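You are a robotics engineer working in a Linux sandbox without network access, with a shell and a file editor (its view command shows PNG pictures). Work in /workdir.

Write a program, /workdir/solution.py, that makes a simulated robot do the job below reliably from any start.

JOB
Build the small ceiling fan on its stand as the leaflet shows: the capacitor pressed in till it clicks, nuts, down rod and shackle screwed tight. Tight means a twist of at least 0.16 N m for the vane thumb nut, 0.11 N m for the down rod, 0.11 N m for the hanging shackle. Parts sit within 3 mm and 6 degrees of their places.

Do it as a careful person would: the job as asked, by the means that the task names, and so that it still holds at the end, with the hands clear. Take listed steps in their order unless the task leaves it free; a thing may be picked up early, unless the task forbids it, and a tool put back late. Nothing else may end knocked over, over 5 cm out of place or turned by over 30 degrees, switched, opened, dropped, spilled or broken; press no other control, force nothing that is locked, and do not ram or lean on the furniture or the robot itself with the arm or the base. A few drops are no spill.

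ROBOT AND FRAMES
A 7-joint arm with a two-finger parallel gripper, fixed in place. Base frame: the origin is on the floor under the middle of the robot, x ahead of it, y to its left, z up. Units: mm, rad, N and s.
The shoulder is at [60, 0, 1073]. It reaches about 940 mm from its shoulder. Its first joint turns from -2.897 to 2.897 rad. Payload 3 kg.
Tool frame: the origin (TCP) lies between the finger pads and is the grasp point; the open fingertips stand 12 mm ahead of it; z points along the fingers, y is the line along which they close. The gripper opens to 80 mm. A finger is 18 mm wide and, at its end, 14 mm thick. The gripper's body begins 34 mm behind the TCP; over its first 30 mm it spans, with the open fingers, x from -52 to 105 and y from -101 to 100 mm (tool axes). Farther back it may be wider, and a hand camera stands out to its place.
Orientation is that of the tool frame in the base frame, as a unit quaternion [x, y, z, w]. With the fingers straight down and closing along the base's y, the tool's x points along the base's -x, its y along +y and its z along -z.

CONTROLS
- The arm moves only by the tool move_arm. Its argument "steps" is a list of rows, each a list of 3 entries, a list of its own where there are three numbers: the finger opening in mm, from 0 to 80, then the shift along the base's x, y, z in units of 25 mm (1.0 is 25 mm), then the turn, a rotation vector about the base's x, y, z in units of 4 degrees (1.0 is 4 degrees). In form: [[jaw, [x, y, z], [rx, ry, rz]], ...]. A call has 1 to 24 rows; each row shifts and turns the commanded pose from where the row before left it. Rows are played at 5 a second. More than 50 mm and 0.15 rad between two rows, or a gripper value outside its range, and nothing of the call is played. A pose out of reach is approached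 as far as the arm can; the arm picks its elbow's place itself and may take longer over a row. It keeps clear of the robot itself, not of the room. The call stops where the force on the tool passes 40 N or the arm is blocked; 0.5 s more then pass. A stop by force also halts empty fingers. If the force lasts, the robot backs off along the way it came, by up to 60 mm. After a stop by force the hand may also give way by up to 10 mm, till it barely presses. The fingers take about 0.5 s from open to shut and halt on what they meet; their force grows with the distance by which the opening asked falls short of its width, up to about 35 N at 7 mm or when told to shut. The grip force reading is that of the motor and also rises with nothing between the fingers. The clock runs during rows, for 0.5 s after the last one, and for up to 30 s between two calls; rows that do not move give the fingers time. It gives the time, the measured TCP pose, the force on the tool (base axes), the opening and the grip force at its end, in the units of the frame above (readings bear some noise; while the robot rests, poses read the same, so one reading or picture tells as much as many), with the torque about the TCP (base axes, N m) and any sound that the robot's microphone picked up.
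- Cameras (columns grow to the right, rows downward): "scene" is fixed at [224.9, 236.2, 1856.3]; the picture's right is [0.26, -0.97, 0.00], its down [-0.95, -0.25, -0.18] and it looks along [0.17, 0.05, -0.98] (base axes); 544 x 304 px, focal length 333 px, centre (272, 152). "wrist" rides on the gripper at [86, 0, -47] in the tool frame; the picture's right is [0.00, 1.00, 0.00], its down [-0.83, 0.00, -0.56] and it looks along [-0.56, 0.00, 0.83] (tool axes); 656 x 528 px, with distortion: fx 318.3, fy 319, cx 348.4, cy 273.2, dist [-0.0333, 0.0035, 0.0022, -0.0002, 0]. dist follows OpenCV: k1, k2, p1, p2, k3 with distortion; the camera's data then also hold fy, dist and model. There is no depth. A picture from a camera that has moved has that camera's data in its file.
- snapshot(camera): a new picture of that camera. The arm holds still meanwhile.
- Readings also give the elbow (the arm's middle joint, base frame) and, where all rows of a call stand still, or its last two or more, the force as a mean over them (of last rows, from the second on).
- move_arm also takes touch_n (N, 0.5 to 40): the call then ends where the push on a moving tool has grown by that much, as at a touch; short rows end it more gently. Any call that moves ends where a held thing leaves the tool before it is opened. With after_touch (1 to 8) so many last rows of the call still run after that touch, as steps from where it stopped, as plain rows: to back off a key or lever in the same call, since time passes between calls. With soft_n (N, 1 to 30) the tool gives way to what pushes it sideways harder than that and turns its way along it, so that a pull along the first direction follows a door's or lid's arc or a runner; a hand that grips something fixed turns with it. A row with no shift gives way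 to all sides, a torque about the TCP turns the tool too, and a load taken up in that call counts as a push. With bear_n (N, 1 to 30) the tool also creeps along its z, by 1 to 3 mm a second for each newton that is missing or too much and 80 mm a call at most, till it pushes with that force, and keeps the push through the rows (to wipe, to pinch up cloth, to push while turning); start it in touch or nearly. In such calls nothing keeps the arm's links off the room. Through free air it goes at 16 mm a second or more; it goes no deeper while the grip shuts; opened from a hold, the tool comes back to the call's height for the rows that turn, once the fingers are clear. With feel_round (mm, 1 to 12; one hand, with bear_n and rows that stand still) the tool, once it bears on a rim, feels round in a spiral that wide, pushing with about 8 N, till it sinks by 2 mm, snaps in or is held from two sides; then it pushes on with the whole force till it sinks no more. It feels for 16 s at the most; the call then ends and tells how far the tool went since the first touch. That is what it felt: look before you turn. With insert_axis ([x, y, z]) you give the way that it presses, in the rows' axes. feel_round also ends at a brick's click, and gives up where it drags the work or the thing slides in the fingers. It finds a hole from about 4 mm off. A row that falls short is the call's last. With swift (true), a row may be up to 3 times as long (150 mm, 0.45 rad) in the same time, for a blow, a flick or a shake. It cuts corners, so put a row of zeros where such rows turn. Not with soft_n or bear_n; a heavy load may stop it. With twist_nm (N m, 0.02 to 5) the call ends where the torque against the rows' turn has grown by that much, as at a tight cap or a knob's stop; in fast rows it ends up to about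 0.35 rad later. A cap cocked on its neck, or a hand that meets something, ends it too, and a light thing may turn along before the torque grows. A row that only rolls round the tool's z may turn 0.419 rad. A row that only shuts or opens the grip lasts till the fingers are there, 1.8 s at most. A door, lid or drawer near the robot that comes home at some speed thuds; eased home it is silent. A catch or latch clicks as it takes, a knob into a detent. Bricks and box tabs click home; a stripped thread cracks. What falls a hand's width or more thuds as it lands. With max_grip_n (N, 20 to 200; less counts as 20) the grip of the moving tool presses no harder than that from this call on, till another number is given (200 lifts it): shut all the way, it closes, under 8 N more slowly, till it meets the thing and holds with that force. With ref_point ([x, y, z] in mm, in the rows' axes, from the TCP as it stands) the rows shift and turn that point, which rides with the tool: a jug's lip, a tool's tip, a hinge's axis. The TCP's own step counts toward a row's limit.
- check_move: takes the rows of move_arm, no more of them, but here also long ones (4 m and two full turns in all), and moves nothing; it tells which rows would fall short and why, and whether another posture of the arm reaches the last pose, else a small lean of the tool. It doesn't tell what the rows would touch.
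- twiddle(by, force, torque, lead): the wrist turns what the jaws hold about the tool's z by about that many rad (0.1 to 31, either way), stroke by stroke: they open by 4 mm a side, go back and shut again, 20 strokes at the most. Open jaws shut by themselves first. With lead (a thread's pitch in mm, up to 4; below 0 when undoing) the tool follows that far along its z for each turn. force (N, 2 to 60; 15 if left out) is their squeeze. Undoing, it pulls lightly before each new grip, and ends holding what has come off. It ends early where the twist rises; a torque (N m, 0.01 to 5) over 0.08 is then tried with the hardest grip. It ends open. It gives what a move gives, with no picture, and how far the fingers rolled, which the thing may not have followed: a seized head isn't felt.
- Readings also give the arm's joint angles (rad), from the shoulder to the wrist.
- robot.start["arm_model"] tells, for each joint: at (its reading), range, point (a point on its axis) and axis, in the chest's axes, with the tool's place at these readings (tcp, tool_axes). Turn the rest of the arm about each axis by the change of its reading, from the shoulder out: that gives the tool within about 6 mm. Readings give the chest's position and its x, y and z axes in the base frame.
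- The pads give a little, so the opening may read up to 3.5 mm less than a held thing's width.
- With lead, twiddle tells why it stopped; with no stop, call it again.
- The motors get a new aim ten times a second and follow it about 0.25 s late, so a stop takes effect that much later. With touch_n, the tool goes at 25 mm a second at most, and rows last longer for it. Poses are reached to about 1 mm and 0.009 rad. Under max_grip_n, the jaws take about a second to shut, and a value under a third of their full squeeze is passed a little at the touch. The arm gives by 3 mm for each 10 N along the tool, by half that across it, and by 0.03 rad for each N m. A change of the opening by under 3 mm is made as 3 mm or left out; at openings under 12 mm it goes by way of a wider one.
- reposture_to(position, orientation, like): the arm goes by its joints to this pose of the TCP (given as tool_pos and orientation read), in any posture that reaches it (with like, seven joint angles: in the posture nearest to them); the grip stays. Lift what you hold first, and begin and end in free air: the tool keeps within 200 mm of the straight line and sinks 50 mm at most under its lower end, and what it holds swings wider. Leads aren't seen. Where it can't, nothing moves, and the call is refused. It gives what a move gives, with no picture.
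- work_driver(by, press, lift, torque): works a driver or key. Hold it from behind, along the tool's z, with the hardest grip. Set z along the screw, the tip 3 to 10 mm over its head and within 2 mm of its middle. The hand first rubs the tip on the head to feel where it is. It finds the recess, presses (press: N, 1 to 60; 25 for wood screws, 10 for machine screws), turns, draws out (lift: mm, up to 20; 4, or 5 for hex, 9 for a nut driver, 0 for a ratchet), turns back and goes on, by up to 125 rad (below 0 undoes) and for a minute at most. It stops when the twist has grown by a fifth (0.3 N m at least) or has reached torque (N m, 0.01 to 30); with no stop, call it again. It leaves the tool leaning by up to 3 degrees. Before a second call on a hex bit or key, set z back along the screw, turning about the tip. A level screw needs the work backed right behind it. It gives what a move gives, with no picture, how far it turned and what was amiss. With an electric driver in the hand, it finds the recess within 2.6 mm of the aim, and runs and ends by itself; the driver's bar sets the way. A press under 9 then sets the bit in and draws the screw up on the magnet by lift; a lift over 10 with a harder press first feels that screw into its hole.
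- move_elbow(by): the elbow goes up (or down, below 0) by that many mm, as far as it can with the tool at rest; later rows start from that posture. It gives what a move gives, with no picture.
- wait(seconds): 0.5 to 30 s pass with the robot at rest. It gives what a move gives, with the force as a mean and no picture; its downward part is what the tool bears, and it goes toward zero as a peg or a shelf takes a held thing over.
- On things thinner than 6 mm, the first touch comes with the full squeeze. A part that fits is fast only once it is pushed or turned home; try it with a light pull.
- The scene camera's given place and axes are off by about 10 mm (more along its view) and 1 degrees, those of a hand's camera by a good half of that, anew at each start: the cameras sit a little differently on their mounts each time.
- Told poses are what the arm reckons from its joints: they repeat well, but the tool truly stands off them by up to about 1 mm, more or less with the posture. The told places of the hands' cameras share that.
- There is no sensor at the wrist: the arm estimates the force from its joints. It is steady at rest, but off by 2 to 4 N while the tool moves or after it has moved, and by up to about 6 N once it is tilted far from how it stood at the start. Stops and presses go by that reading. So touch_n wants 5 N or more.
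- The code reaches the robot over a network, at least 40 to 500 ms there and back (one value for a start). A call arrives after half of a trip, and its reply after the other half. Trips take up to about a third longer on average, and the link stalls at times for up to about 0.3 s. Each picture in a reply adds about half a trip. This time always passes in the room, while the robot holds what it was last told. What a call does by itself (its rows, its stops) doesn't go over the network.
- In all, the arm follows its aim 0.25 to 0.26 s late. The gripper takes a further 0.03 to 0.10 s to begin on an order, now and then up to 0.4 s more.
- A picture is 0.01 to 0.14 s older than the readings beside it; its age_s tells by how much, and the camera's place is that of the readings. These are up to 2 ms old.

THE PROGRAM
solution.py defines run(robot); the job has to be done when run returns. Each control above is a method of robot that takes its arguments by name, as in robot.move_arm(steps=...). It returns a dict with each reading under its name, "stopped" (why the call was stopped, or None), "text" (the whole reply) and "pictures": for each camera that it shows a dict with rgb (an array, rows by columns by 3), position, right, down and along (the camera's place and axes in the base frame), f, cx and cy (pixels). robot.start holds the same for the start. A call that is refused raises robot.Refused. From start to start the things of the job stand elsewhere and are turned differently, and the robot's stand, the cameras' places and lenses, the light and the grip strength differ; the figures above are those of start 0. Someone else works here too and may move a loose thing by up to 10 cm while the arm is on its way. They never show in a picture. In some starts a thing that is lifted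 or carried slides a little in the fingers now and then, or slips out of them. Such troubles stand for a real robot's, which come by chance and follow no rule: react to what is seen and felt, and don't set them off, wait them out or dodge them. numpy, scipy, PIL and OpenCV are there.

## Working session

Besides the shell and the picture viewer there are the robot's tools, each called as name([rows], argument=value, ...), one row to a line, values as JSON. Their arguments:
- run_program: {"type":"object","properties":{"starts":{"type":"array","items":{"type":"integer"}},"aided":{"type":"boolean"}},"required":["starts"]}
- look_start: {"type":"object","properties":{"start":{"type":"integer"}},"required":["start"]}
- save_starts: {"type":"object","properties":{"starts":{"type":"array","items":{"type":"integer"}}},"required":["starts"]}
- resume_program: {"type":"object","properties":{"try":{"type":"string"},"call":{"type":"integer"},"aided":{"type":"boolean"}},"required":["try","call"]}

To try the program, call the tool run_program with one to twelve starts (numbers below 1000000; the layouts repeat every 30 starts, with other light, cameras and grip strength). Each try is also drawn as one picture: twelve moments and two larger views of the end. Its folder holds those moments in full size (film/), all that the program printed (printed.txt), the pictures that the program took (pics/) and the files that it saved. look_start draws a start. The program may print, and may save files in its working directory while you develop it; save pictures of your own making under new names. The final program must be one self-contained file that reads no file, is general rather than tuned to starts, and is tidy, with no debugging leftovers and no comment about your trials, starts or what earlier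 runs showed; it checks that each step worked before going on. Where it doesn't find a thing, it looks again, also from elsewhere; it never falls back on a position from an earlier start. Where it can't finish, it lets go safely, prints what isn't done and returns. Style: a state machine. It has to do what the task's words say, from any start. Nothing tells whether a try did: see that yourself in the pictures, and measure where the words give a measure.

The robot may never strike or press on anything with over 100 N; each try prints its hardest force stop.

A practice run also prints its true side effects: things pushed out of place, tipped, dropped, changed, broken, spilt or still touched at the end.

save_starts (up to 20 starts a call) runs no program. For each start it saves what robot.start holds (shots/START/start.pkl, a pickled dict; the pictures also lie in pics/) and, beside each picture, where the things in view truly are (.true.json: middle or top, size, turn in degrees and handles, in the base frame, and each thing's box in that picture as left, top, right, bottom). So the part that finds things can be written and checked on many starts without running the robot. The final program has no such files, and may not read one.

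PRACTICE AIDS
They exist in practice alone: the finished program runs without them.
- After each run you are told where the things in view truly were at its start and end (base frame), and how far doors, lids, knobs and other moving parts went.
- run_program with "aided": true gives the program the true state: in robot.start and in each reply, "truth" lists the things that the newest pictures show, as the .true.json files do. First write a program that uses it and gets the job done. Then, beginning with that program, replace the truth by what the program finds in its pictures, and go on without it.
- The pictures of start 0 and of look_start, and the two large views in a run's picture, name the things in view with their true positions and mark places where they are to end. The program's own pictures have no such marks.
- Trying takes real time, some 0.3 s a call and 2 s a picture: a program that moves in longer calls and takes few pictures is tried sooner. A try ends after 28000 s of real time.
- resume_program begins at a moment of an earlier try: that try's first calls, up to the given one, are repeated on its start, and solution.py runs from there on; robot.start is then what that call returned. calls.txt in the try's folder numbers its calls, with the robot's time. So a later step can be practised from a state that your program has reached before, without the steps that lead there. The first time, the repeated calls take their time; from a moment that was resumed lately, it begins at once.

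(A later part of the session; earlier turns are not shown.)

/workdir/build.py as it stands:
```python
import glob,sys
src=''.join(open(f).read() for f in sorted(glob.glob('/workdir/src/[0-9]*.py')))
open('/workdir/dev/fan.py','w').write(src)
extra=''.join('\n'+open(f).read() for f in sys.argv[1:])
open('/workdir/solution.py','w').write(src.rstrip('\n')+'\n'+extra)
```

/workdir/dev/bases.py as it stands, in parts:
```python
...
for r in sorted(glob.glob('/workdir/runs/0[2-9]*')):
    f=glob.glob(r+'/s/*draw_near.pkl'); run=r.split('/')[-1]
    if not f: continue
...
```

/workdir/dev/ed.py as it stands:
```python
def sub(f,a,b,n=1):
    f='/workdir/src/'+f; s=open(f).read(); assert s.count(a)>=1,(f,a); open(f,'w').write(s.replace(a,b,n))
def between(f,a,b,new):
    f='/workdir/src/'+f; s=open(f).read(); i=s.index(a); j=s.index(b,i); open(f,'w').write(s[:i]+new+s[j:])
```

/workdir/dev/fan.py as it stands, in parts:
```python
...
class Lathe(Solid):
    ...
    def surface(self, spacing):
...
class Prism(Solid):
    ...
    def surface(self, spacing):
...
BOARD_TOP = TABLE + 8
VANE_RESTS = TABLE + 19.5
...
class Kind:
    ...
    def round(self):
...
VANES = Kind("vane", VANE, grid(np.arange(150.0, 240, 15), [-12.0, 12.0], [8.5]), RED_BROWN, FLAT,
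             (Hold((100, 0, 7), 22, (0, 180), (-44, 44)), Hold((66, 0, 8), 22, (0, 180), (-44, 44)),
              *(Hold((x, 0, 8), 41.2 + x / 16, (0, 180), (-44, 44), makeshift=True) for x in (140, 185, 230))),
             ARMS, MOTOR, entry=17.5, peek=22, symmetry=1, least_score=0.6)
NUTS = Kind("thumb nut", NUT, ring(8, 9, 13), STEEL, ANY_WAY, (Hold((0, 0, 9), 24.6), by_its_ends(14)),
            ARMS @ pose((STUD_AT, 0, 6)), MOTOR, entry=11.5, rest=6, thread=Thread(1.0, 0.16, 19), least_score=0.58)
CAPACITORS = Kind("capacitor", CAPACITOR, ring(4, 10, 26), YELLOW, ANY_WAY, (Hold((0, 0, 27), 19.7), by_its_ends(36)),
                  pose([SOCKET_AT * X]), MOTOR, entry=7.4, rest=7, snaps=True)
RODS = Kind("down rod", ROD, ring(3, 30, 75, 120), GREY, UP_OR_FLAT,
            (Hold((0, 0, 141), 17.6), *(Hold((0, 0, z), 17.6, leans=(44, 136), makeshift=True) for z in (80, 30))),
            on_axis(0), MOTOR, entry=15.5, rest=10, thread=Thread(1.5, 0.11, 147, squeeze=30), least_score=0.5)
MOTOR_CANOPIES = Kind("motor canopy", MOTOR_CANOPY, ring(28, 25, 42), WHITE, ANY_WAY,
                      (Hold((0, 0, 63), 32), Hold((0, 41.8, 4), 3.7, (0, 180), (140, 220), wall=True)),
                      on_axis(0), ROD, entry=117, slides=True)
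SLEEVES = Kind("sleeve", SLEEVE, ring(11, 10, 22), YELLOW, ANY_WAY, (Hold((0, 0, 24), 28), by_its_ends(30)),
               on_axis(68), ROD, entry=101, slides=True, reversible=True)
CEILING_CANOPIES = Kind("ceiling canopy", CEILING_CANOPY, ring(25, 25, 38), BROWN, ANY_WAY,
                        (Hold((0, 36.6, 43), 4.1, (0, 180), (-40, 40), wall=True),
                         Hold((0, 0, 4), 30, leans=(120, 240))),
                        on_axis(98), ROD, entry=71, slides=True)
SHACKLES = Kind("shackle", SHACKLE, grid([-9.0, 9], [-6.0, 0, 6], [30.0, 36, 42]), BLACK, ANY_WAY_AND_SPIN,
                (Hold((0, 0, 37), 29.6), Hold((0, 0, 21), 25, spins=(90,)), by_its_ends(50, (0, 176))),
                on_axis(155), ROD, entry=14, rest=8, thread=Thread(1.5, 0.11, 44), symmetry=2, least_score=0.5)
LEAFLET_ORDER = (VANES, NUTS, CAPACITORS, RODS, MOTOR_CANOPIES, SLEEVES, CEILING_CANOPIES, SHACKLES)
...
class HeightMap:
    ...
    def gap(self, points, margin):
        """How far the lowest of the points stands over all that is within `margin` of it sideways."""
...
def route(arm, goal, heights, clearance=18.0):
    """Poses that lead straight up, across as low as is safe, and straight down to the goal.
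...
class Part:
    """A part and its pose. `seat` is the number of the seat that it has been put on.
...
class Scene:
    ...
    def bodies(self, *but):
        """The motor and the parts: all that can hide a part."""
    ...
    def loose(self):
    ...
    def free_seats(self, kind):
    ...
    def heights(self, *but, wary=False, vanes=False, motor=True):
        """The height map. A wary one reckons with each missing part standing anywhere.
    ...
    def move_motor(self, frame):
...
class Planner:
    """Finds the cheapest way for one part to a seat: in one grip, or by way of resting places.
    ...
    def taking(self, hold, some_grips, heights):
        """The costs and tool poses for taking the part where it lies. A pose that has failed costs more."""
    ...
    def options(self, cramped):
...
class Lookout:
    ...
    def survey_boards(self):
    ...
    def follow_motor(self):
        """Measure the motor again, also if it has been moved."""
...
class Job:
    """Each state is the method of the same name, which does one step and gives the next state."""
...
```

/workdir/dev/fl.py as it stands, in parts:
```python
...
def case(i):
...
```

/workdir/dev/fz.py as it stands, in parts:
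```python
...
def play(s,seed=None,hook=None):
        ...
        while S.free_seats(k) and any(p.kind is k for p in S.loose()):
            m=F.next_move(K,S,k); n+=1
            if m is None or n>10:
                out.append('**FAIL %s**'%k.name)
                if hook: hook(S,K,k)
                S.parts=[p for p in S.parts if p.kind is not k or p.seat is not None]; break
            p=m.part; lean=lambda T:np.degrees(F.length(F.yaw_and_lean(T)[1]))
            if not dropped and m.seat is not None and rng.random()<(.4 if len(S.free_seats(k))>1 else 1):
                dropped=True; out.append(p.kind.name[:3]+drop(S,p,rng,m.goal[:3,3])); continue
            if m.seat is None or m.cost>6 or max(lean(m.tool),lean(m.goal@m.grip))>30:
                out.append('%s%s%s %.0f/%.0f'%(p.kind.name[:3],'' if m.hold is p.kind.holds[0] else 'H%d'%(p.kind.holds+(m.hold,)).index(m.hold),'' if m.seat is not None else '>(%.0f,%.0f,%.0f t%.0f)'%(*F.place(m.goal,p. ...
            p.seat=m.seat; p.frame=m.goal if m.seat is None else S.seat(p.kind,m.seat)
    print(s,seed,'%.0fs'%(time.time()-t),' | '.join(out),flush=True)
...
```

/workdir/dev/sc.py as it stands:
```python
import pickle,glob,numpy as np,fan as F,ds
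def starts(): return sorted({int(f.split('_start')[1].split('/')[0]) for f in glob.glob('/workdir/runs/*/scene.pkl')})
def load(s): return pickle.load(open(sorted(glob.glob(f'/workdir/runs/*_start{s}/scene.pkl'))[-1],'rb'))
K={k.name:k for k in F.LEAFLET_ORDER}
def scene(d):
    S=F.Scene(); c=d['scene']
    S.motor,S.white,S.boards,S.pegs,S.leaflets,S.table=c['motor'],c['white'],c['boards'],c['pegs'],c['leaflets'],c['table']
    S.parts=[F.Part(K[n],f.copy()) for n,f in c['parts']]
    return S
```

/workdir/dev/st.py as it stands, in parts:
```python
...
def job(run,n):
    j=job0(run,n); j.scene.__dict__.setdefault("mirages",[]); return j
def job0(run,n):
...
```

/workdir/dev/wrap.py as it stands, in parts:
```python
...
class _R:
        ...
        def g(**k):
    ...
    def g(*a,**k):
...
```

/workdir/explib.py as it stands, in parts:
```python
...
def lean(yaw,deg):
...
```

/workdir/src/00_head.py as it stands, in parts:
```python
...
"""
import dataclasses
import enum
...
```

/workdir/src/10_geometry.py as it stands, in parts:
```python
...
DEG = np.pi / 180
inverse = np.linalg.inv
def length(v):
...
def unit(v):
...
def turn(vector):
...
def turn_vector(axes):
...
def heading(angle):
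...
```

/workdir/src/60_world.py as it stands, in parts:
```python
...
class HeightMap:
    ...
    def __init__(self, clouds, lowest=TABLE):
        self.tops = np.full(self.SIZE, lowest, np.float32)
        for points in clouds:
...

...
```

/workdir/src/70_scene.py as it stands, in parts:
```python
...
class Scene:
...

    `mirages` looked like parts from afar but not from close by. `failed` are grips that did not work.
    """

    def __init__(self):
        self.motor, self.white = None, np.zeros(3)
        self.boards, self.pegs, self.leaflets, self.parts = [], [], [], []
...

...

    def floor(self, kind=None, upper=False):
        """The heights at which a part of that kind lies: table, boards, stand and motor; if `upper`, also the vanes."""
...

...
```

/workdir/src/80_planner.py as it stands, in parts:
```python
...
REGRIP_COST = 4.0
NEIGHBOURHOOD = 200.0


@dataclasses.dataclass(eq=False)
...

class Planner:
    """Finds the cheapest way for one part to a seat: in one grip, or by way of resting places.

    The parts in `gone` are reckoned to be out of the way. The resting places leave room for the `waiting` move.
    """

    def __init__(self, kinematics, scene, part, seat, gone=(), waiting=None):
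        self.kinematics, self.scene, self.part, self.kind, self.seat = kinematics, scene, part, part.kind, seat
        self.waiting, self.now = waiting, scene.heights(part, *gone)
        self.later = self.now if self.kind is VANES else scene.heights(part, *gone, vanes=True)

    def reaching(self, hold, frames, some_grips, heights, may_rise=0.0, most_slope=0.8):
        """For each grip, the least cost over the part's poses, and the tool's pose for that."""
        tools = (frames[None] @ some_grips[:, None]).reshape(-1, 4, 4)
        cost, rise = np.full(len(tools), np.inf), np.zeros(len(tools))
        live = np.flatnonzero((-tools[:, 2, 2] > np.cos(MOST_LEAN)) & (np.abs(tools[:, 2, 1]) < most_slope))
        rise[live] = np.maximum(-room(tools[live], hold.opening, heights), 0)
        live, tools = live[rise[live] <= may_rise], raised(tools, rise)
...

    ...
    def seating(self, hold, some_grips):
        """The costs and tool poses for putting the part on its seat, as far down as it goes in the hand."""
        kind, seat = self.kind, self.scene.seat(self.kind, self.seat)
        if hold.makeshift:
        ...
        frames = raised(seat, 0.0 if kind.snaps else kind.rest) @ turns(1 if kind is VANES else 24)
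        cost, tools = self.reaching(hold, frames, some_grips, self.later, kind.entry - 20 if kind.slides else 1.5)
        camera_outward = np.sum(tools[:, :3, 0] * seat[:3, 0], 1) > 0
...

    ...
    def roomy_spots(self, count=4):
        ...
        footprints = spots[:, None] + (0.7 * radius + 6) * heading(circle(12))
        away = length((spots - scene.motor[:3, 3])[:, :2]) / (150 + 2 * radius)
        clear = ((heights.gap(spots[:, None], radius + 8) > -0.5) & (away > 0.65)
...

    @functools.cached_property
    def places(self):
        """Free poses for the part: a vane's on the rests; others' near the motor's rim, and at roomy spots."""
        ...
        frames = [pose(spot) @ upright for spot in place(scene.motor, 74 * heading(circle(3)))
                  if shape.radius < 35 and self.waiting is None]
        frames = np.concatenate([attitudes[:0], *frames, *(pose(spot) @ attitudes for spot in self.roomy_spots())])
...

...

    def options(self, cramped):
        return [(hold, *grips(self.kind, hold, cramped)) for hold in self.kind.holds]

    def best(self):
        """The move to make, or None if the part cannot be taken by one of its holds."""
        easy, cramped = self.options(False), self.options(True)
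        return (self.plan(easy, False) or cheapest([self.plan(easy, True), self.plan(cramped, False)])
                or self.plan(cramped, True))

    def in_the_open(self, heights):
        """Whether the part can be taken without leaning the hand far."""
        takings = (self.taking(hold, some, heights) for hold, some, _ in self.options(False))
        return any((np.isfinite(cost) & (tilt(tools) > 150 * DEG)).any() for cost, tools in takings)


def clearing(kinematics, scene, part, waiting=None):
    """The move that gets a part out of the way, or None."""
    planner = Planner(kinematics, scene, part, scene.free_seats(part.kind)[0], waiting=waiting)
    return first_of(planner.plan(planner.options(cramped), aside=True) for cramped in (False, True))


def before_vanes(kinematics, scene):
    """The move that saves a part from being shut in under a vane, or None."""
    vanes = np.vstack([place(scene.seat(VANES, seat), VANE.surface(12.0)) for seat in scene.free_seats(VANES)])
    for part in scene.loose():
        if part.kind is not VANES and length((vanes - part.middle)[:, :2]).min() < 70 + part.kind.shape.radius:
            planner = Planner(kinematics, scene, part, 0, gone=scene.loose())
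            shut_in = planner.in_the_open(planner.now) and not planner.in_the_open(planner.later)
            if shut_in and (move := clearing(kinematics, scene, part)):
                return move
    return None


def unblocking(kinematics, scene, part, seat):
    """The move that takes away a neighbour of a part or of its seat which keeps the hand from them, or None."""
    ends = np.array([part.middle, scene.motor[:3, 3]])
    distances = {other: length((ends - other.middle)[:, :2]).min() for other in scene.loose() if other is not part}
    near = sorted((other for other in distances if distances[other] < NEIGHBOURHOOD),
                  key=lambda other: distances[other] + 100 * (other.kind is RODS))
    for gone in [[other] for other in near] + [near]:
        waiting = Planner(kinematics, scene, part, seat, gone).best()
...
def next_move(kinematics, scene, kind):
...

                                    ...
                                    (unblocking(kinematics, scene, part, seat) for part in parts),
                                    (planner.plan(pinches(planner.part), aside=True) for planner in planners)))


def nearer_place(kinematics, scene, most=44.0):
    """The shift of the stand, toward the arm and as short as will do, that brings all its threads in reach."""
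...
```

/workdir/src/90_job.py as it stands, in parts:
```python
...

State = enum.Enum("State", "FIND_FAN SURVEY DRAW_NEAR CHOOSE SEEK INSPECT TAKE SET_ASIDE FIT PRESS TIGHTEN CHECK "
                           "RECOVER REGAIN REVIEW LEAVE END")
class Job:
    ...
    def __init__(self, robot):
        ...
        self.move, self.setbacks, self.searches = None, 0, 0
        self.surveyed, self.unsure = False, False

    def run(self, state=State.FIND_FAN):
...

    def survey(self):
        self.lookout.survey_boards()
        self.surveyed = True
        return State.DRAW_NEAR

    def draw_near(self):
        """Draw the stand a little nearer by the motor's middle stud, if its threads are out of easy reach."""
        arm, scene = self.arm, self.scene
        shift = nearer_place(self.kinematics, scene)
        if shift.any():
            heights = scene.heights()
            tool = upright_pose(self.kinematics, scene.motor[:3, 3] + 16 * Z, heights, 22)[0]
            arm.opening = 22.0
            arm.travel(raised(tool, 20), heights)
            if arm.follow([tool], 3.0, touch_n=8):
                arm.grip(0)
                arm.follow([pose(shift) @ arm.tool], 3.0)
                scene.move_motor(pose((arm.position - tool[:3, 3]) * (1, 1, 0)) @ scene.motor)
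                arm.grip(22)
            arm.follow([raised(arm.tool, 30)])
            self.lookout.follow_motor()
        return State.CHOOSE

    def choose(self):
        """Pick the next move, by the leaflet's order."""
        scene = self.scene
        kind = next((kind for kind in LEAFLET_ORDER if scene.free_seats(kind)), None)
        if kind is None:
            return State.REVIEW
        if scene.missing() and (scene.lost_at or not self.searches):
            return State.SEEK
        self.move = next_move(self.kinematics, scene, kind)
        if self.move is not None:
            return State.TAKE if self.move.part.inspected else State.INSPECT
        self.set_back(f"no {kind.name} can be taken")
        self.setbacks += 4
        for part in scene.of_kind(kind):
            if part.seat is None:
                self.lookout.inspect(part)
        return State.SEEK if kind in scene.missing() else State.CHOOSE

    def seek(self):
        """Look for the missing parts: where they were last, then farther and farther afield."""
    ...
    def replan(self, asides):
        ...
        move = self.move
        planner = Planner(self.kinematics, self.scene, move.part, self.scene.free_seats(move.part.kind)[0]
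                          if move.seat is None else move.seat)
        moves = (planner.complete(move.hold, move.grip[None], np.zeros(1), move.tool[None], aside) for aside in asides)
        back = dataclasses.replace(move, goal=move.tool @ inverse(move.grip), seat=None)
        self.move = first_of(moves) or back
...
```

```bash
cd /workdir/dev; export OMP_NUM_THREADS=1; grep -h "TAKE thumb nut.* t1[0-9][0-9]" ../runs/0*/log.txt | cut -c1-110 | head -5; cat > t47.py <<'EOF'
from fl import *
import sys,time
for i in range(int(sys.argv[1]),len(C),2):
    S,K,k=case(i); m0=S.motor.copy(); t=time.time()
    p=[p for p in S.loose() if p.kind is k][-1]
    seated=[q for q in S.parts if q.seat is not None]
    around=S.heights(*seated,motor=False); body=np.vstack([place(f,s.surface(4.0)) for s,f in S.bodies(*S.loose())])
    res=[]
    for a in range(0,360,30):
        r='x'
        for d in (20,40,60,80,100):
            sh=d*heading(a*DEG)
            if min(around.gap(body+sh-b*heading(a*DEG),4) for b in (0,10))<-.5: break
            S.move_motor(pose(sh)@m0)
            P=Planner(K,S,p,S.free_seats(k)[0]); r='(%d)'%d
            if any(np.isfinite(P.taking(h,g,P.now)[0]).any() for h,g,c in P.options(False)): r=str(d); break
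        res.append(r)
    print(i,k.name,' '.join(res),'%.0fs'%(time.time()-t),flush=True)
EOF
(python t47.py 0 > f0.txt 2>&1 & python t47.py 1 > f1.txt 2>&1; wait); cat f0.txt f1.txt | sort -n
```

```text
0 capacitor (100) 40 40 40 40 80 (60) (40) (20) (20) (40) (100) 3s
1 down rod (40) (80) 60 60 80 (80) (60) (20) (20) (20) (20) (20) 3s
2 down rod (20) (20) (60) 80 60 60 (40) (20) (20) (40) (60) (20) 3s
3 down rod (40) (20) (20) (20) (20) (20) (20) (80) (100) (60) (60) (40) 3s
4 down rod (80) (60) (60) (80) (80) (20) (20) (60) (80) (60) (80) (100) 5s
5 down rod (40) 20 20 20 20 40 (60) (80) (20) (20) (20) (40) 2s
6 down rod (40) (20) (20) (40) 60 60 (40) (80) (40) (20) (20) (60) 2s
7 thumb nut (40) (20) (20) (20) 60 (100) (100) (20) (20) (20) (20) (80) 3s
8 thumb nut (100) (80) 40 40 40 40 (60) (100) (40) (40) (40) (80) 4s
9 thumb nut (80) (80) 40 40 40 (20) (20) (60) (60) (60) (60) (60) 3s
10 thumb nut (20) (20) (60) (20) x x (20) 40 40 40 40 (20) 2s
11 thumb nut (40) (20) (20) (20) 20 (20) (20) (20) x x x x 1s
12 thumb nut 20 20 20 20 20 20 20 20 20 20 20 20 1s
13 thumb nut 20 20 20 20 20 20 20 20 20 20 20 20 2s
14 thumb nut (40) (20) 40 40 (20) (20) (20) (40) (20) (20) (40) (80) 2s
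15 vane (40) (20) (20) (40) (20) x x (20) (60) (40) 60 (40) 1s
16 vane (20) (20) (20) (20) (20) (20) (20) (40) (60) 60 60 (20) 1s
17 vane 40 40 (40) (60) (20) x x x x (60) 60 40 1s
18 vane (100) (80) (60) (100) (60) (20) (20) (20) (20) (40) (60) (100) 2s
19 vane (40) 80 (80) (20) (20) (20) (40) (40) (100) (40) (20) (20) 1s
20 vane 40 60 (80) (100) (60) (40) (40) (40) (80) (40) (40) 40 2s
```

```bash
cd /workdir/dev; cat > e1.py <<'EOF'
from ed import *
sub('00_head.py','import dataclasses','import copy\nimport dataclasses')
sub('70_scene.py','''`failed` are grips that did not work.
''','''`failed` are grips that did not work.
    `drawn` is how far the stand has been drawn away from its working place, to free a part.
''')
sub('70_scene.py','self.motor, self.white = None, np.zeros(3)','self.motor, self.drawn, self.white = None, np.zeros(3), np.zeros(3)')
sub('70_scene.py','''    def floor(self''','''    def shifted(self, shift):
        """The scene as it would be with the stand drawn by that much."""
        scene = copy.copy(self)
        scene.parts = [part if part.seat is None else copy.copy(part) for part in self.parts]
        scene.drawn = self.drawn + shift
        scene.move_motor(pose(shift) @ self.motor)
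        return scene

    def floor(self''')
between('80_planner.py','class Planner:','    def reaching','''class Planner:
    """Finds the cheapest way for one part to a seat: in one grip, or by way of resting places.

    The parts in `gone` are reckoned to be out of the way. The resting places leave room for the `waiting`
    move. The height maps are of `now`, of the `final` time when the part is fitted, and of `both`.
    """

    def __init__(self, kinematics, scene, part, seat=None, gone=(), waiting=None):
        self.kinematics, self.scene, self.part, self.kind = kinematics, scene, part, part.kind
        self.seat = scene.free_seats(part.kind)[0] if seat is None else seat
        self.waiting, self.home, self.known_values = waiting, scene.shifted(-scene.drawn), {}
        self.now = scene.heights(part, *gone)
        self.both = self.final = self.home.heights(part, *gone, vanes=self.kind is not VANES)
        if scene.drawn.any():
            self.both = HeightMap([], np.maximum(self.now.tops, self.final.tops))

''')
sub('80_planner.py','kind, seat = self.kind, self.scene.seat(self.kind, self.seat)','kind, seat = self.kind, self.home.seat(self.kind, self.seat)')
sub('80_planner.py','some_grips, self.later, kind.entry','some_grips, self.final, kind.entry')
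sub('80_planner.py','self.later','self.both',9)
sub('80_planner.py','away = length((spots - scene.motor[:3, 3])','away = length((spots - self.home.motor[:3, 3])')
sub('80_planner.py','self.waiting is None]','self.waiting is None and not scene.drawn.any()]')
between('80_planner.py','''    @functools.cached_property
    def values''','    def in_the_open','''    def options(self, cramped):
        """Each hold with its grips and their costs."""
        return [(hold, *grips(self.kind, hold, cramped)) for hold in self.kind.holds]

    def values(self, cramped):
        """For each resting place, the cost of getting from there to the seat, were the part to lie a little low."""
        if cramped not in self.known_values:
            options = self.options(cramped)
            onward = final = np.concatenate([self.seating(hold, some)[0] for hold, some, _ in options])
            there = np.array([np.concatenate([self.resting(hold, frame, some)[0] + cost for hold, some, cost in options])
                              for frame in raised(self.places, -0.7)]).reshape(-1, len(final))
            for _ in range(3):
                values = (there + onward).min(1) + REGRIP_COST
                onward = np.minimum(final, (there + values[:, None]).min(0, initial=np.inf))
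            self.known_values[cramped] = values
        return self.known_values[cramped]

    def setting_aside(self, hold, some_grips, cramped):
        """The costs and tool poses for going on by way of a resting place. One that was tried before costs more."""
        cost, tools = np.full(len(some_grips), np.inf), some_grips.copy()
        for frame, value in zip(self.places, self.values(cramped)):
            if np.isfinite(value):
                there, tools_there = self.resting(hold, frame, some_grips)
                there += value + length((frame - self.part.frame)[:3, 3]) / 300
                there += REGRIP_COST * sum(alike(frame, rest, (0, 0, 1, 0.03)) for rest in self.part.rests)
                better = there < cost
                cost[better], tools[better] = there[better], tools_there[better]
        return cost, tools

    def complete(self, hold, some_grips, costs, tools, aside, cramped):
        """The best move that begins with one of these grips, or None. Nothing is fitted while the stand is away."""
        if not aside and self.scene.drawn.any():
            return None
        onward, ends = self.setting_aside(hold, some_grips, cramped) if aside else self.seating(hold, some_grips)
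        k = (costs + onward).argmin()
        move = Move(self.part, hold, some_grips[k], tools[k], ends[k] @ inverse(some_grips[k]),
                    None if aside else self.seat, costs[k] + onward[k])
        return move if np.isfinite(move.cost) else None

    def plan(self, aside, cramped, pinch=False):
        """The best move to the seat or aside, by one of the part's holds or else by a pinch; or None."""
        moves = []
        for hold, some, cost in pinches(self.part) if pinch else self.options(cramped):
            first, tools = self.taking(hold, some, self.now)
            live = np.isfinite(first)
            if live.any():
                moves.append(self.complete(hold, some[live], (cost + first)[live], tools[live], aside, cramped))
        return cheapest(moves)

    def best(self):
        """The move to make, or None if the part cannot be taken by one of its holds."""
        return (self.plan(aside=False, cramped=False)
                or cheapest([self.plan(aside=True, cramped=False), self.plan(aside=False, cramped=True)])
                or self.plan(aside=True, cramped=True))

''')
between('80_planner.py','def clearing(','def before_vanes','''def clearing(kinematics, scene, part, waiting=None):
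    """The move that gets a part out of the way, or None."""
    planner = Planner(kinematics, scene, part, waiting=waiting)
    return planner.plan(aside=True, cramped=False) or planner.plan(aside=True, cramped=True)


''')
sub('80_planner.py','Planner(kinematics, scene, part, 0, gone=scene.loose())','Planner(kinematics, scene, part, gone=scene.loose())')
sub('80_planner.py','planner.in_the_open(planner.later)','planner.in_the_open(planner.final)')
sub('80_planner.py','(planner.plan(pinches(planner.part), aside=True) for planner in planners)','(planner.plan(aside=True, cramped=True, pinch=True) for planner in planners)')
s=open('/workdir/src/80_planner.py').read(); s=s[:s.index('def nearer_place')]+'''def clear_shifts(scene, ways, lengths):
    """The shifts of the stand, toward one of the bearings and by one of the lengths, on which it meets nothing."""
    loose = scene.loose()
    around = scene.heights(*(part for part in scene.parts if part not in loose), motor=False)
    fan = np.vstack([place(frame, shape.surface(4.0)) for shape, frame in scene.bodies(*loose)])
    for way in heading(ways):
        along = np.outer(lengths, way)
        yield from along[np.cumprod(around.gap_of(pose(along), fan, 4) > -0.5).astype(bool)]


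def nearer_place(kinematics, scene):
    """The shift of the stand, toward the arm and as short as will do, that brings all its threads in reach."""
    heights, inward = HeightMap([]), bearing(kinematics.shoulder - scene.motor[:3, 3])
    threads = np.vstack([(scene.motor @ kind.seats)[:, :3, 3] + kind.thread.height * Z
                         for kind in LEAFLET_ORDER if kind.thread])
    shifts = [np.zeros(3), *clear_shifts(scene, inward + np.arange(-40, 41, 20) * DEG, np.arange(11, 45, 11))]
    costs = [sum(min(upright_pose(kinematics, thread + shift, heights, 0)[1] ** 2, 50) for thread in threads)
             + (4 + length(shift) / 20) * shift.any() for shift in shifts]
    return shifts[np.argmin(costs)]


def freeing_shift(kinematics, scene, kind, tried):
    """The shortest shift of the stand that lets the hand get at a part of this kind, with some to spare; or None."""
    parts = [part for part in scene.loose() if part.kind is kind and length(part.middle - scene.motor[:3, 3]) < 380]
    shifts = sorted(clear_shifts(scene, circle(18), np.arange(12, 97, 12)), key=length)
    for spare, shift, part in itertools.product((12, 0), shifts, parts):
        if length(shift) > spare and all(length(shift - other) > 15 for other in tried):
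            there = scene.shifted(shift - spare * unit(shift))
            cost = upright_pose(kinematics, place(scene.motor, STUD_GRIP) + shift, there.heights(), STUD_OPENING)[1]
            if cost < 8 and Planner(kinematics, there, part).best():
                return shift
    return None
'''
s=s.replace('NEIGHBOURHOOD = 200.0\n','NEIGHBOURHOOD = 200.0\nSTUD_GRIP, STUD_OPENING = 16 * Z, 22.0\n')
open('/workdir/src/80_planner.py','w').write(s)
sub('60_world.py','self.tops = np.full(self.SIZE, lowest, np.float32)','self.tops = np.full(self.SIZE, lowest, np.float32)')
sub('90_job.py','FIND_FAN SURVEY DRAW_NEAR CHOOSE','FIND_FAN SURVEY DRAW_STAND CHOOSE')
sub('90_job.py','''        self.surveyed, self.unsure = False, False
''','''        self.shift, self.shifts_tried = np.zeros(3), []
        self.surveyed, self.unsure = False, False
''')
between('90_job.py','''    def survey(self):''','    def seek(self)','''    def survey(self):
        """Find the parts. If the motor's threads are out of easy reach, the stand is to come a little nearer."""
        self.lookout.survey_boards()
        self.surveyed, self.shift = True, nearer_place(self.kinematics, self.scene)
        self.scene.drawn = -self.shift
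        return State.DRAW_STAND if self.shift.any() else State.CHOOSE

    def draw_stand(self):
        """Draw the stand along the table by the motor's middle stud."""
        arm, scene, heights = self.arm, self.scene, self.scene.heights()
        start, self.move, arm.opening = scene.motor[:3, 3], None, STUD_OPENING
        farther = max(self.shift * 0, self.shift, key=lambda shift: length(start + shift - self.kinematics.shoulder))
        tool = pose(-farther) @ upright_pose(self.kinematics, place(scene.motor, STUD_GRIP) + farther,
                                             scene.shifted(farther).heights(), STUD_OPENING)[0]
        arm.travel(raised(tool, 20), heights)
        if arm.follow([tool], 3.0, touch_n=8):
            arm.grip(0)
            arm.follow([pose(self.shift) @ arm.tool], 3.0)
            scene.move_motor(pose((arm.position - tool[:3, 3]) * (1, 1, 0)) @ scene.motor)
            arm.grip(STUD_OPENING)
        arm.follow([raised(arm.tool, 30)])
        self.lookout.follow_motor()
        scene.drawn = scene.drawn + scene.motor[:3, 3] - start
        scene.drawn *= length(scene.drawn) > 10
        if length(start + self.shift - scene.motor[:3, 3]) > 10:
            self.set_back("the stand did not come along")
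        return State.CHOOSE

    def choose(self):
        """Pick the next move, by the leaflet's order. The stand is drawn away from a part that lies too near it."""
        scene = self.scene
        kind = next((kind for kind in LEAFLET_ORDER if scene.free_seats(kind)), None)
        if kind is None:
            return State.REVIEW
        if scene.missing() and (scene.lost_at or not self.searches):
            return State.SEEK
        freed = scene.drawn.any() and next_move(self.kinematics, scene.shifted(-scene.drawn), kind)
        self.move = None if freed else next_move(self.kinematics, scene, kind)
        if self.move is not None:
            return State.TAKE if self.move.part.inspected else State.INSPECT
        if scene.drawn.any():
            self.shift = -scene.drawn
            return State.DRAW_STAND
        self.set_back(f"no {kind.name} can be taken")
        doubtful = [part for part in scene.loose() if part.kind is kind and not part.inspected]
        for part in doubtful:
            self.lookout.inspect(part)
        if not doubtful and scene.free_seats(RODS):
            self.shift = freeing_shift(self.kinematics, scene, kind, self.shifts_tried)
            if self.shift is not None:
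                self.shifts_tried.append(self.shift)
                return State.DRAW_STAND
        self.setbacks += 4 * (not doubtful)
        return State.SEEK if kind in scene.missing() else State.CHOOSE

''')
between('90_job.py','''        planner = Planner(self.kinematics, self.scene, move.part, self.scene.free''','''        back = data''','''        planner = Planner(self.kinematics, self.scene, move.part, move.seat)
        moves = (planner.complete(move.hold, move.grip[None], np.zeros(1), move.tool[None], aside, cramped)
                 for aside in asides for cramped in (False, True))
''')
s=open('fz.py').read()
s=s.replace('''            m=F.next_move(K,S,k); n+=1
''','''            m=F.next_move(K,S,k); n+=1
            if m is None and S.free_seats(F.RODS) and n<8:
                sh=F.freeing_shift(K,S,k,[])
                if sh is not None:
                    out.append('STAND %.0f'%F.length(sh)); T=S.shifted(sh)
                    for _ in range(3):
                        m=F.next_move(K,T,k)
                        if m is None: break
                        m.part.frame=m.goal; m.part.rests+=(m.goal,)
                        if F.next_move(K,S,k): break
''').replace("p.seat=m.seat; p.frame","p.seat=m.seat; p.rests+=(m.goal,); p.frame")
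open('fz.py','w').write(s)
EOF
python e1.py; sed -i 's/j.scene.__dict__.setdefault("mirages",\[\]);/j.scene.__dict__.setdefault("mirages",[]); j.scene.__dict__.setdefault("drawn",np.zeros(3));/' st.py; cd ..; python build.py dev/wrap.py; cd dev; export OMP_NUM_THREADS=1; cat > t48.py <<'EOF'
from fl import *
import sys,time
for i in range(int(sys.argv[1]),len(C),2):
    S,K,k=case(i); t=time.time(); o=[]
    for n in range(7):
        freed=S.drawn.any() and next_move(K,S.shifted(-S.drawn),k)
        m=None if freed else next_move(K,S,k)
        if m is None:
            sh=-S.drawn if S.drawn.any() else freeing_shift(K,S,k,[])
            if sh is None: o.append('FAIL'); break
            S=S.shifted(sh); o.append('stand %.0f'%length(sh)); continue
        o.append('%s H%d %s t%.0f c%.0f'%(m.part.kind.name[:3],(m.part.kind.holds+(m.hold,)).index(m.hold),m.goal[:3,3].round(),np.degrees(tilt(m.goal)),m.cost)); m.part.frame=m.goal; m.part.rests+=(m.goal,)
        if m.seat is not None: o[-1]='seat'; break
    print(i,k.name,'%.0fs'%(time.time()-t),' | '.join(o),flush=True)
EOF
(timeout 560 python t48.py 0 > f0.txt 2>&1 & timeout 560 python t48.py 1 > f1.txt 2>&1; wait); cat f0.txt f1.txt | sort -n
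```

```text
0 capacitor 25s stand 24 | cap H0 [392. 360. 758.] t90 c21 | stand 24 | seat
1 down rod 25s stand 36 | dow H2 [703. 242. 749.] t90 c23 | stand 36 | seat
2 down rod 4s dow H3 [591. 434. 757.] t90 c27 | seat
3 down rod 6s mot H0 [822.  31. 740.] t0 c5 | dow H0 [728.  64. 757.] t90 c15 | seat
4 down rod 45s FAIL
5 down rod 2s dow H1 [767.  27. 749.] t90 c23 | seat
6 down rod 4s dow H3 [847. -46. 749.] t90 c26 | seat
7 thumb nut 81s FAIL
8 thumb nut 268s FAIL
9 thumb nut 198s FAIL
10 thumb nut 175s FAIL
11 thumb nut 15s stand 36 | thu H0 [223. 702. 748.] t0 c10 | stand 36 | seat
```

```bash
cd /workdir/dev; export OMP_NUM_THREADS=1; cat > t49.py <<'EOF'
from fl import *
import time
S,K,k=case(9); p=[p for p in S.loose() if p.kind is k][-1]; P=Planner(K,S,p)
t=time.time(); v=P.values(True); print(time.time()-t); print([(P.places[i][:3,3].round(1),v[i].round(1)) for i in range(len(v)) if P.places[i][2,2]<-.9])
h=k.holds[0]; g,c=grips(k,h,True); lean=np.degrees(np.arccos(-g[:,2,2])).round()
f=[x for x in P.places if x[2,2]<-.9][0]
for dz in (0,-.7):
    r=P.resting(h,raised(f,dz),g)[0]; print(dz,sorted(set(lean[np.isfinite(r)])))
f=[x for x in P.places if abs(x[2,2])<.1][0]
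for dz in (0,-.7):
    r=P.resting(h,raised(f,dz),g)[0]; print('side',dz,sorted(set(lean[np.isfinite(r)])))
print('seat',sorted(set(lean[np.isfinite(P.seating(h,g)[0])]))[-3:])
h=k.holds[1]; g,c=grips(k,h,True); print(len(g))
EOF
python t49.py
```

```text
2.7032806873321533
[(array([263.6, 585.3, 762.3]), np.float64(inf)), (array([171.3, 669.7, 762.3]), np.float64(inf)), (array([629.5, 228.4, 762.3]), np.float64(inf)), (array([823.7,  -1.2, 754.3]), np.float64(inf))]
0 [np.float64(132.0), np.float64(136.0), np.float64(140.0), np.float64(144.0), np.float64(148.0), np.float64(152.0), np.float64(156.0), np.float64(160.0), np.float64(164.0), np.float64(168.0), np.float64(172.0), np.float64(176.0), np.float64(180.0)]
-0.7 [np.float64(136.0), np.float64(140.0), np.float64(144.0), np.float64(148.0), np.float64(152.0), np.float64(156.0), np.float64(160.0), np.float64(164.0), np.float64(168.0), np.float64(172.0), np.float64(176.0), np.float64(180.0)]
side 0 [np.float64(48.0), np.float64(52.0), np.float64(56.0), np.float64(60.0), np.float64(64.0), np.float64(68.0), np.float64(72.0), np.float64(76.0), np.float64(80.0), np.float64(84.0), np.float64(88.0), np.float64(92.0), np.float64(96.0), np.float64(100.0), np.float64(104.0), np.float64(108.0), np.float64(112.0), np.float64(116.0), np.float64(120.0), np.float64(124.0), np.float64(128.0), np.float64(132.0), np.float64(136.0), np.float64(140.0)]
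side -0.7 [np.float64(48.0), np.float64(52.0), np.float64(56.0), np.float64(60.0), np.float64(64.0), np.float64(68.0), np.float64(72.0), np.float64(76.0), np.float64(80.0), np.float64(84.0), np.float64(88.0), np.float64(92.0), np.float64(96.0), np.float64(100.0), np.float64(104.0), np.float64(108.0), np.float64(112.0), np.float64(116.0), np.float64(120.0), np.float64(124.0), np.float64(128.0), np.float64(132.0), np.float64(136.0), np.float64(140.0)]
seat [np.float64(48.0), np.float64(52.0), np.float64(56.0)]
15
```

```bash
cd /workdir/dev; export OMP_NUM_THREADS=1; cat > e1.py <<'EOF'
from ed import *
between('80_planner.py','''        """Free poses for the part: a vane's''','        frames = raised(frames, 0.3','''        """Free poses for the part: a vane's on the rests; others' at roomy spots, and near the motor's rim.

        There the hand can lean with its camera downward, which it takes to turn a small part upright.
        """
        shape, scene = self.kind.shape, self.scene
        if self.kind is VANES:
            frames = scene.boards[0] @ pose([(-150, y, VANE_RESTS - BOARD_TOP + 0.3) for y in (-85, 0, 85)])
            return frames[self.both.gap_of(frames, shape.surface(4.0), 8) > -0.5]
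        upright, overturned = turns(1 if self.kind.round else 4), self.part.frame[2, 2] < -0.5
        ways = np.vstack([heading(circle(8)), *[-Z] * int(overturned)])
        attitudes = np.concatenate([upright, pose(axes=stood(ways)) @ pose(-shape.middle)])
        frames = [pose(spot) @ attitudes for spot in self.roomy_spots()]
        if shape.radius < 35 and self.waiting is None and not scene.drawn.any():
            frames += [pose(spot) @ (attitudes if overturned else upright)
                       for spot in place(scene.motor, 74 * heading(circle(3)))]
        frames = np.concatenate([attitudes[:0], *frames])
''')
EOF
python e1.py; cd ..; python build.py dev/wrap.py; cd dev; sed -i 's/range(int(sys.argv\[1\]),len(C),2)/map(int,sys.argv[1:])/' t48.py; (timeout 560 python t48.py 8 10 12 14 16 18 20 > f0.txt 2>&1 & timeout 560 python t48.py 9 13 15 17 19 7 > f1.txt 2>&1; wait); cat f0.txt f1.txt | sort -n
```

```text
7 thumb nut 92s FAIL
8 thumb nut 10s thu H0 [418. 553. 826.] t180 c37 | thu H0 [413. 558. 825.] t90 c18 | seat
9 thumb nut 6s thu H0 [608. 431. 825.] t90 c27 | thu H0 [634. 223. 761.] t90 c11 | seat
10 thumb nut 4s thu H0 [588. -91. 825.] t90 c26 | seat
12 thumb nut 10s thu H0 [603. 432. 826.] t180 c34 | thu H0 [603. 439. 825.] t90 c19 | seat
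13 thumb nut 6s thu H0 [601. 435. 825.] t90 c28 | thu H0 [661. 199. 761.] t90 c12 | seat
14 thumb nut 27s stand 24 | thu H0 [550.  77. 748.] t0 c9 | stand 24 | seat
15 vane 20s stand 48 | van H0 [247. 475. 760.] t0 c17 | stand 48 | seat
16 vane 21s stand 48 | van H2 [366. 215. 760.] t0 c18 | stand 48 | seat
17 vane 7s stand 48 | van H1 [138. 518. 760.] t0 c21 | stand 48 | seat
18 vane 23s FAIL
19 vane 8s stand 84 | van H2 [155. 497. 760.] t0 c13 | stand 84 | seat
20 vane 10s stand 60 | van H3 [120. 608. 760.] t0 c18 | stand 60 | seat
```

```bash
cd /workdir; ls shots | head -3; python - <<'EOF'
import json,glob,pickle
f=glob.glob('/workdir/shots/0/**/*.true.json',recursive=True)+glob.glob('/workdir/shots/0/*.true.json'); print(f[:2]); d=json.load(open(f[0])); print(type(d), str(d)[:420])
for g in sorted(glob.glob('/workdir/runs/01[5-9]*/p/*.pkl'))[:400:40]:
    t=pickle.load(open(g,'rb')).get('truth')
    if t: print(g,type(t),str(t)[:300]); break
EOF
```

```text
0
1
10
['/workdir/shots/0/pics/000_wrist.true.json', '/workdir/shots/0/pics/000_scene.true.json']
<class 'dict'> {'time_s': 0.0, 'things': [{'name': 'fan motor', 'centre': [448.0, 420.0, 785.0], 'size': [332.0, 287.0, 90.0], 'yaw': -45.0, 'tilt': 0, 'foot_top_z': [740.0, 830.0], 'box': [641, 96, 707, 323]}, {'name': 'fan vane', 'centre': [110.0, 645.0, 766.0], 'size': [214.0, 56.0, 12.0], 'yaw': 45.0, 'tilt': 0, 'foot_top_z': [760.0, 772.0]}, {'name': 'fan vane', 'centre': [170.0, 585.0, 766.0], 'size': [214.0, 56.0, 12.0], 'ya
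/workdir/runs/017_start27/p/0005.pkl <class 'list'> [{'name': 'fan motor', 'centre': [525.0, 424.0, 785.0], 'size': [332.0, 287.0, 90.0], 'yaw': -47.0, 'tilt': 0, 'foot_top_z': [740.0, 830.0]}, {'name': 'fan vane', 'centre': [171.0, 638.0, 766.0], 'size': [214.0, 56.0, 12.0], 'yaw': 45.0, 'tilt': 0, 'foot_top_z': [760.0, 772.0]}, {'name': 'fan vane',
```

```bash
cd /workdir/dev; cat > hook.py <<'EOF'
def _install(R,job):
    import os,time
    rng=np.random.default_rng(int(time.time()*1000)%100000+os.getpid())
    chance={VANES:.6,NUTS:.6,CAPACITORS:.7,RODS:.9,MOTOR_CANOPIES:.7,SLEEVES:.7,CEILING_CANOPIES:.7,SHACKLES:.7}
    decided=set(); Job.MOST_SETBACKS=70; Job.MOST_STEPS=600
    travel=Arm.travel
    def tr(arm,goal,heights):
        if arm.load is not None and R.state in('fit','set_aside'):
            k=job.move.part.kind; key=(k.name,len(job.scene.free_seats(k)))
            if key not in decided:
                decided.add(key)
                if rng.random()<chance[k]:
                    path=[arm.tool]
                    for g in route(arm,goal,heights):
                        s=path[-1]; sh,ro=(g-s)[:3,3],turn_vector(g[:3,:3]@s[:3,:3].T); n=int(max(length(sh)/30,length(ro)/.135))+1; u=np.arange(1,n+1)[:,None]/n
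                        path.extend(pose(s[:3,3]+u*sh,turn(u*ro)@s[:3,:3]))
                    rows=arm.rows(path[0],path[1:]); f=rng.random(); i=int(f*len(rows)); rows=rows[:i+2]
                    for r in rows[i:]: r[0]=float(min(arm.width+16,80))
                    rows+=[[rows[-1][0],*Arm.STILL]]*3+[[0.0,*Arm.STILL]]*3
                    print('   INJECT',k.name,'at %.2f'%f,place(path[i]@inverse(job.move.grip),k.shape.middle).round())
                    load,arm.load=arm.load,None
                    cut=max(len(rows)-20,0)
                    for a in range(0,cut,24): arm.play(rows[a:min(a+24,cut)])
                    arm.play(rows[cut:]); arm.load=load; arm.read(R.last)
        return travel(arm,goal,heights)
    Arm.travel=tr
    seek=Job.seek; fails={}
    def sk(s):
        miss=s.scene.missing(); seen={}
        snap=Arm.picture
        def pc(a):
            p=snap(a)
            for t in R.truth or []:
                if any(k.name.split()[-1] in t['name'] and (k is not VANES or t['name']=='fan vane') for k in miss): seen[(t['name'],tuple(np.round(np.array(t['centre'])/4)))]=t
            return p
        Arm.picture=pc
        try: r=seek(s)
        finally: Arm.picture=snap
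        for t in seen.values():
            if all(length(p.middle-np.array(t['centre']))>6 for p in s.scene.parts): print('   UNKNOWN',t['name'],t['centre'],t.get('tilt'))
        for k in s.scene.missing():
            fails[k]=fails.get(k,0)+1
            if fails[k]>=2:
                print('   GIVEUP',k.name)
                if k in(VANES,RODS): return State.LEAVE
                n=s.scene.free_seats(k)[-1]; s.scene.parts.append(Part(k,s.scene.seat(k,n),n,True,True))
        return r
    Job.seek=sk
_install(R,job)
EOF
sed -i 's/"^!!\\|^not done/"INJECT\\|UNKNOWN\\|GIVEUP\\|DRAW_STAND\\|^!!\\|^not done/' sum.sh; sed -i 's/draw_near.pkl/choose.pkl/; s/f=glob.glob(r/f=sorted(glob.glob(r/; s/choose.pkl'"'"');/choose.pkl'"'"'));/' bases.py; grep -n "choose.pkl" bases.py; cat sum.sh
```

```text
12:    f=sorted(glob.glob(r+'/s/*choose.pkl')); run=r.split('/')[-1]
#!/bin/bash
# summary of runs with prefix $1
for d in /workdir/runs/$1_*; do echo "== $(basename $d) $(tail -1 $d/log.txt | cut -c1-100)"; grep -h "INJECT\|UNKNOWN\|GIVEUP\|DRAW_STAND\|^!!\|^not done\|Error\|crack\|thud" $d/log.txt | cut -c1-130 | uniq -c | head -${2:-14}; done
```

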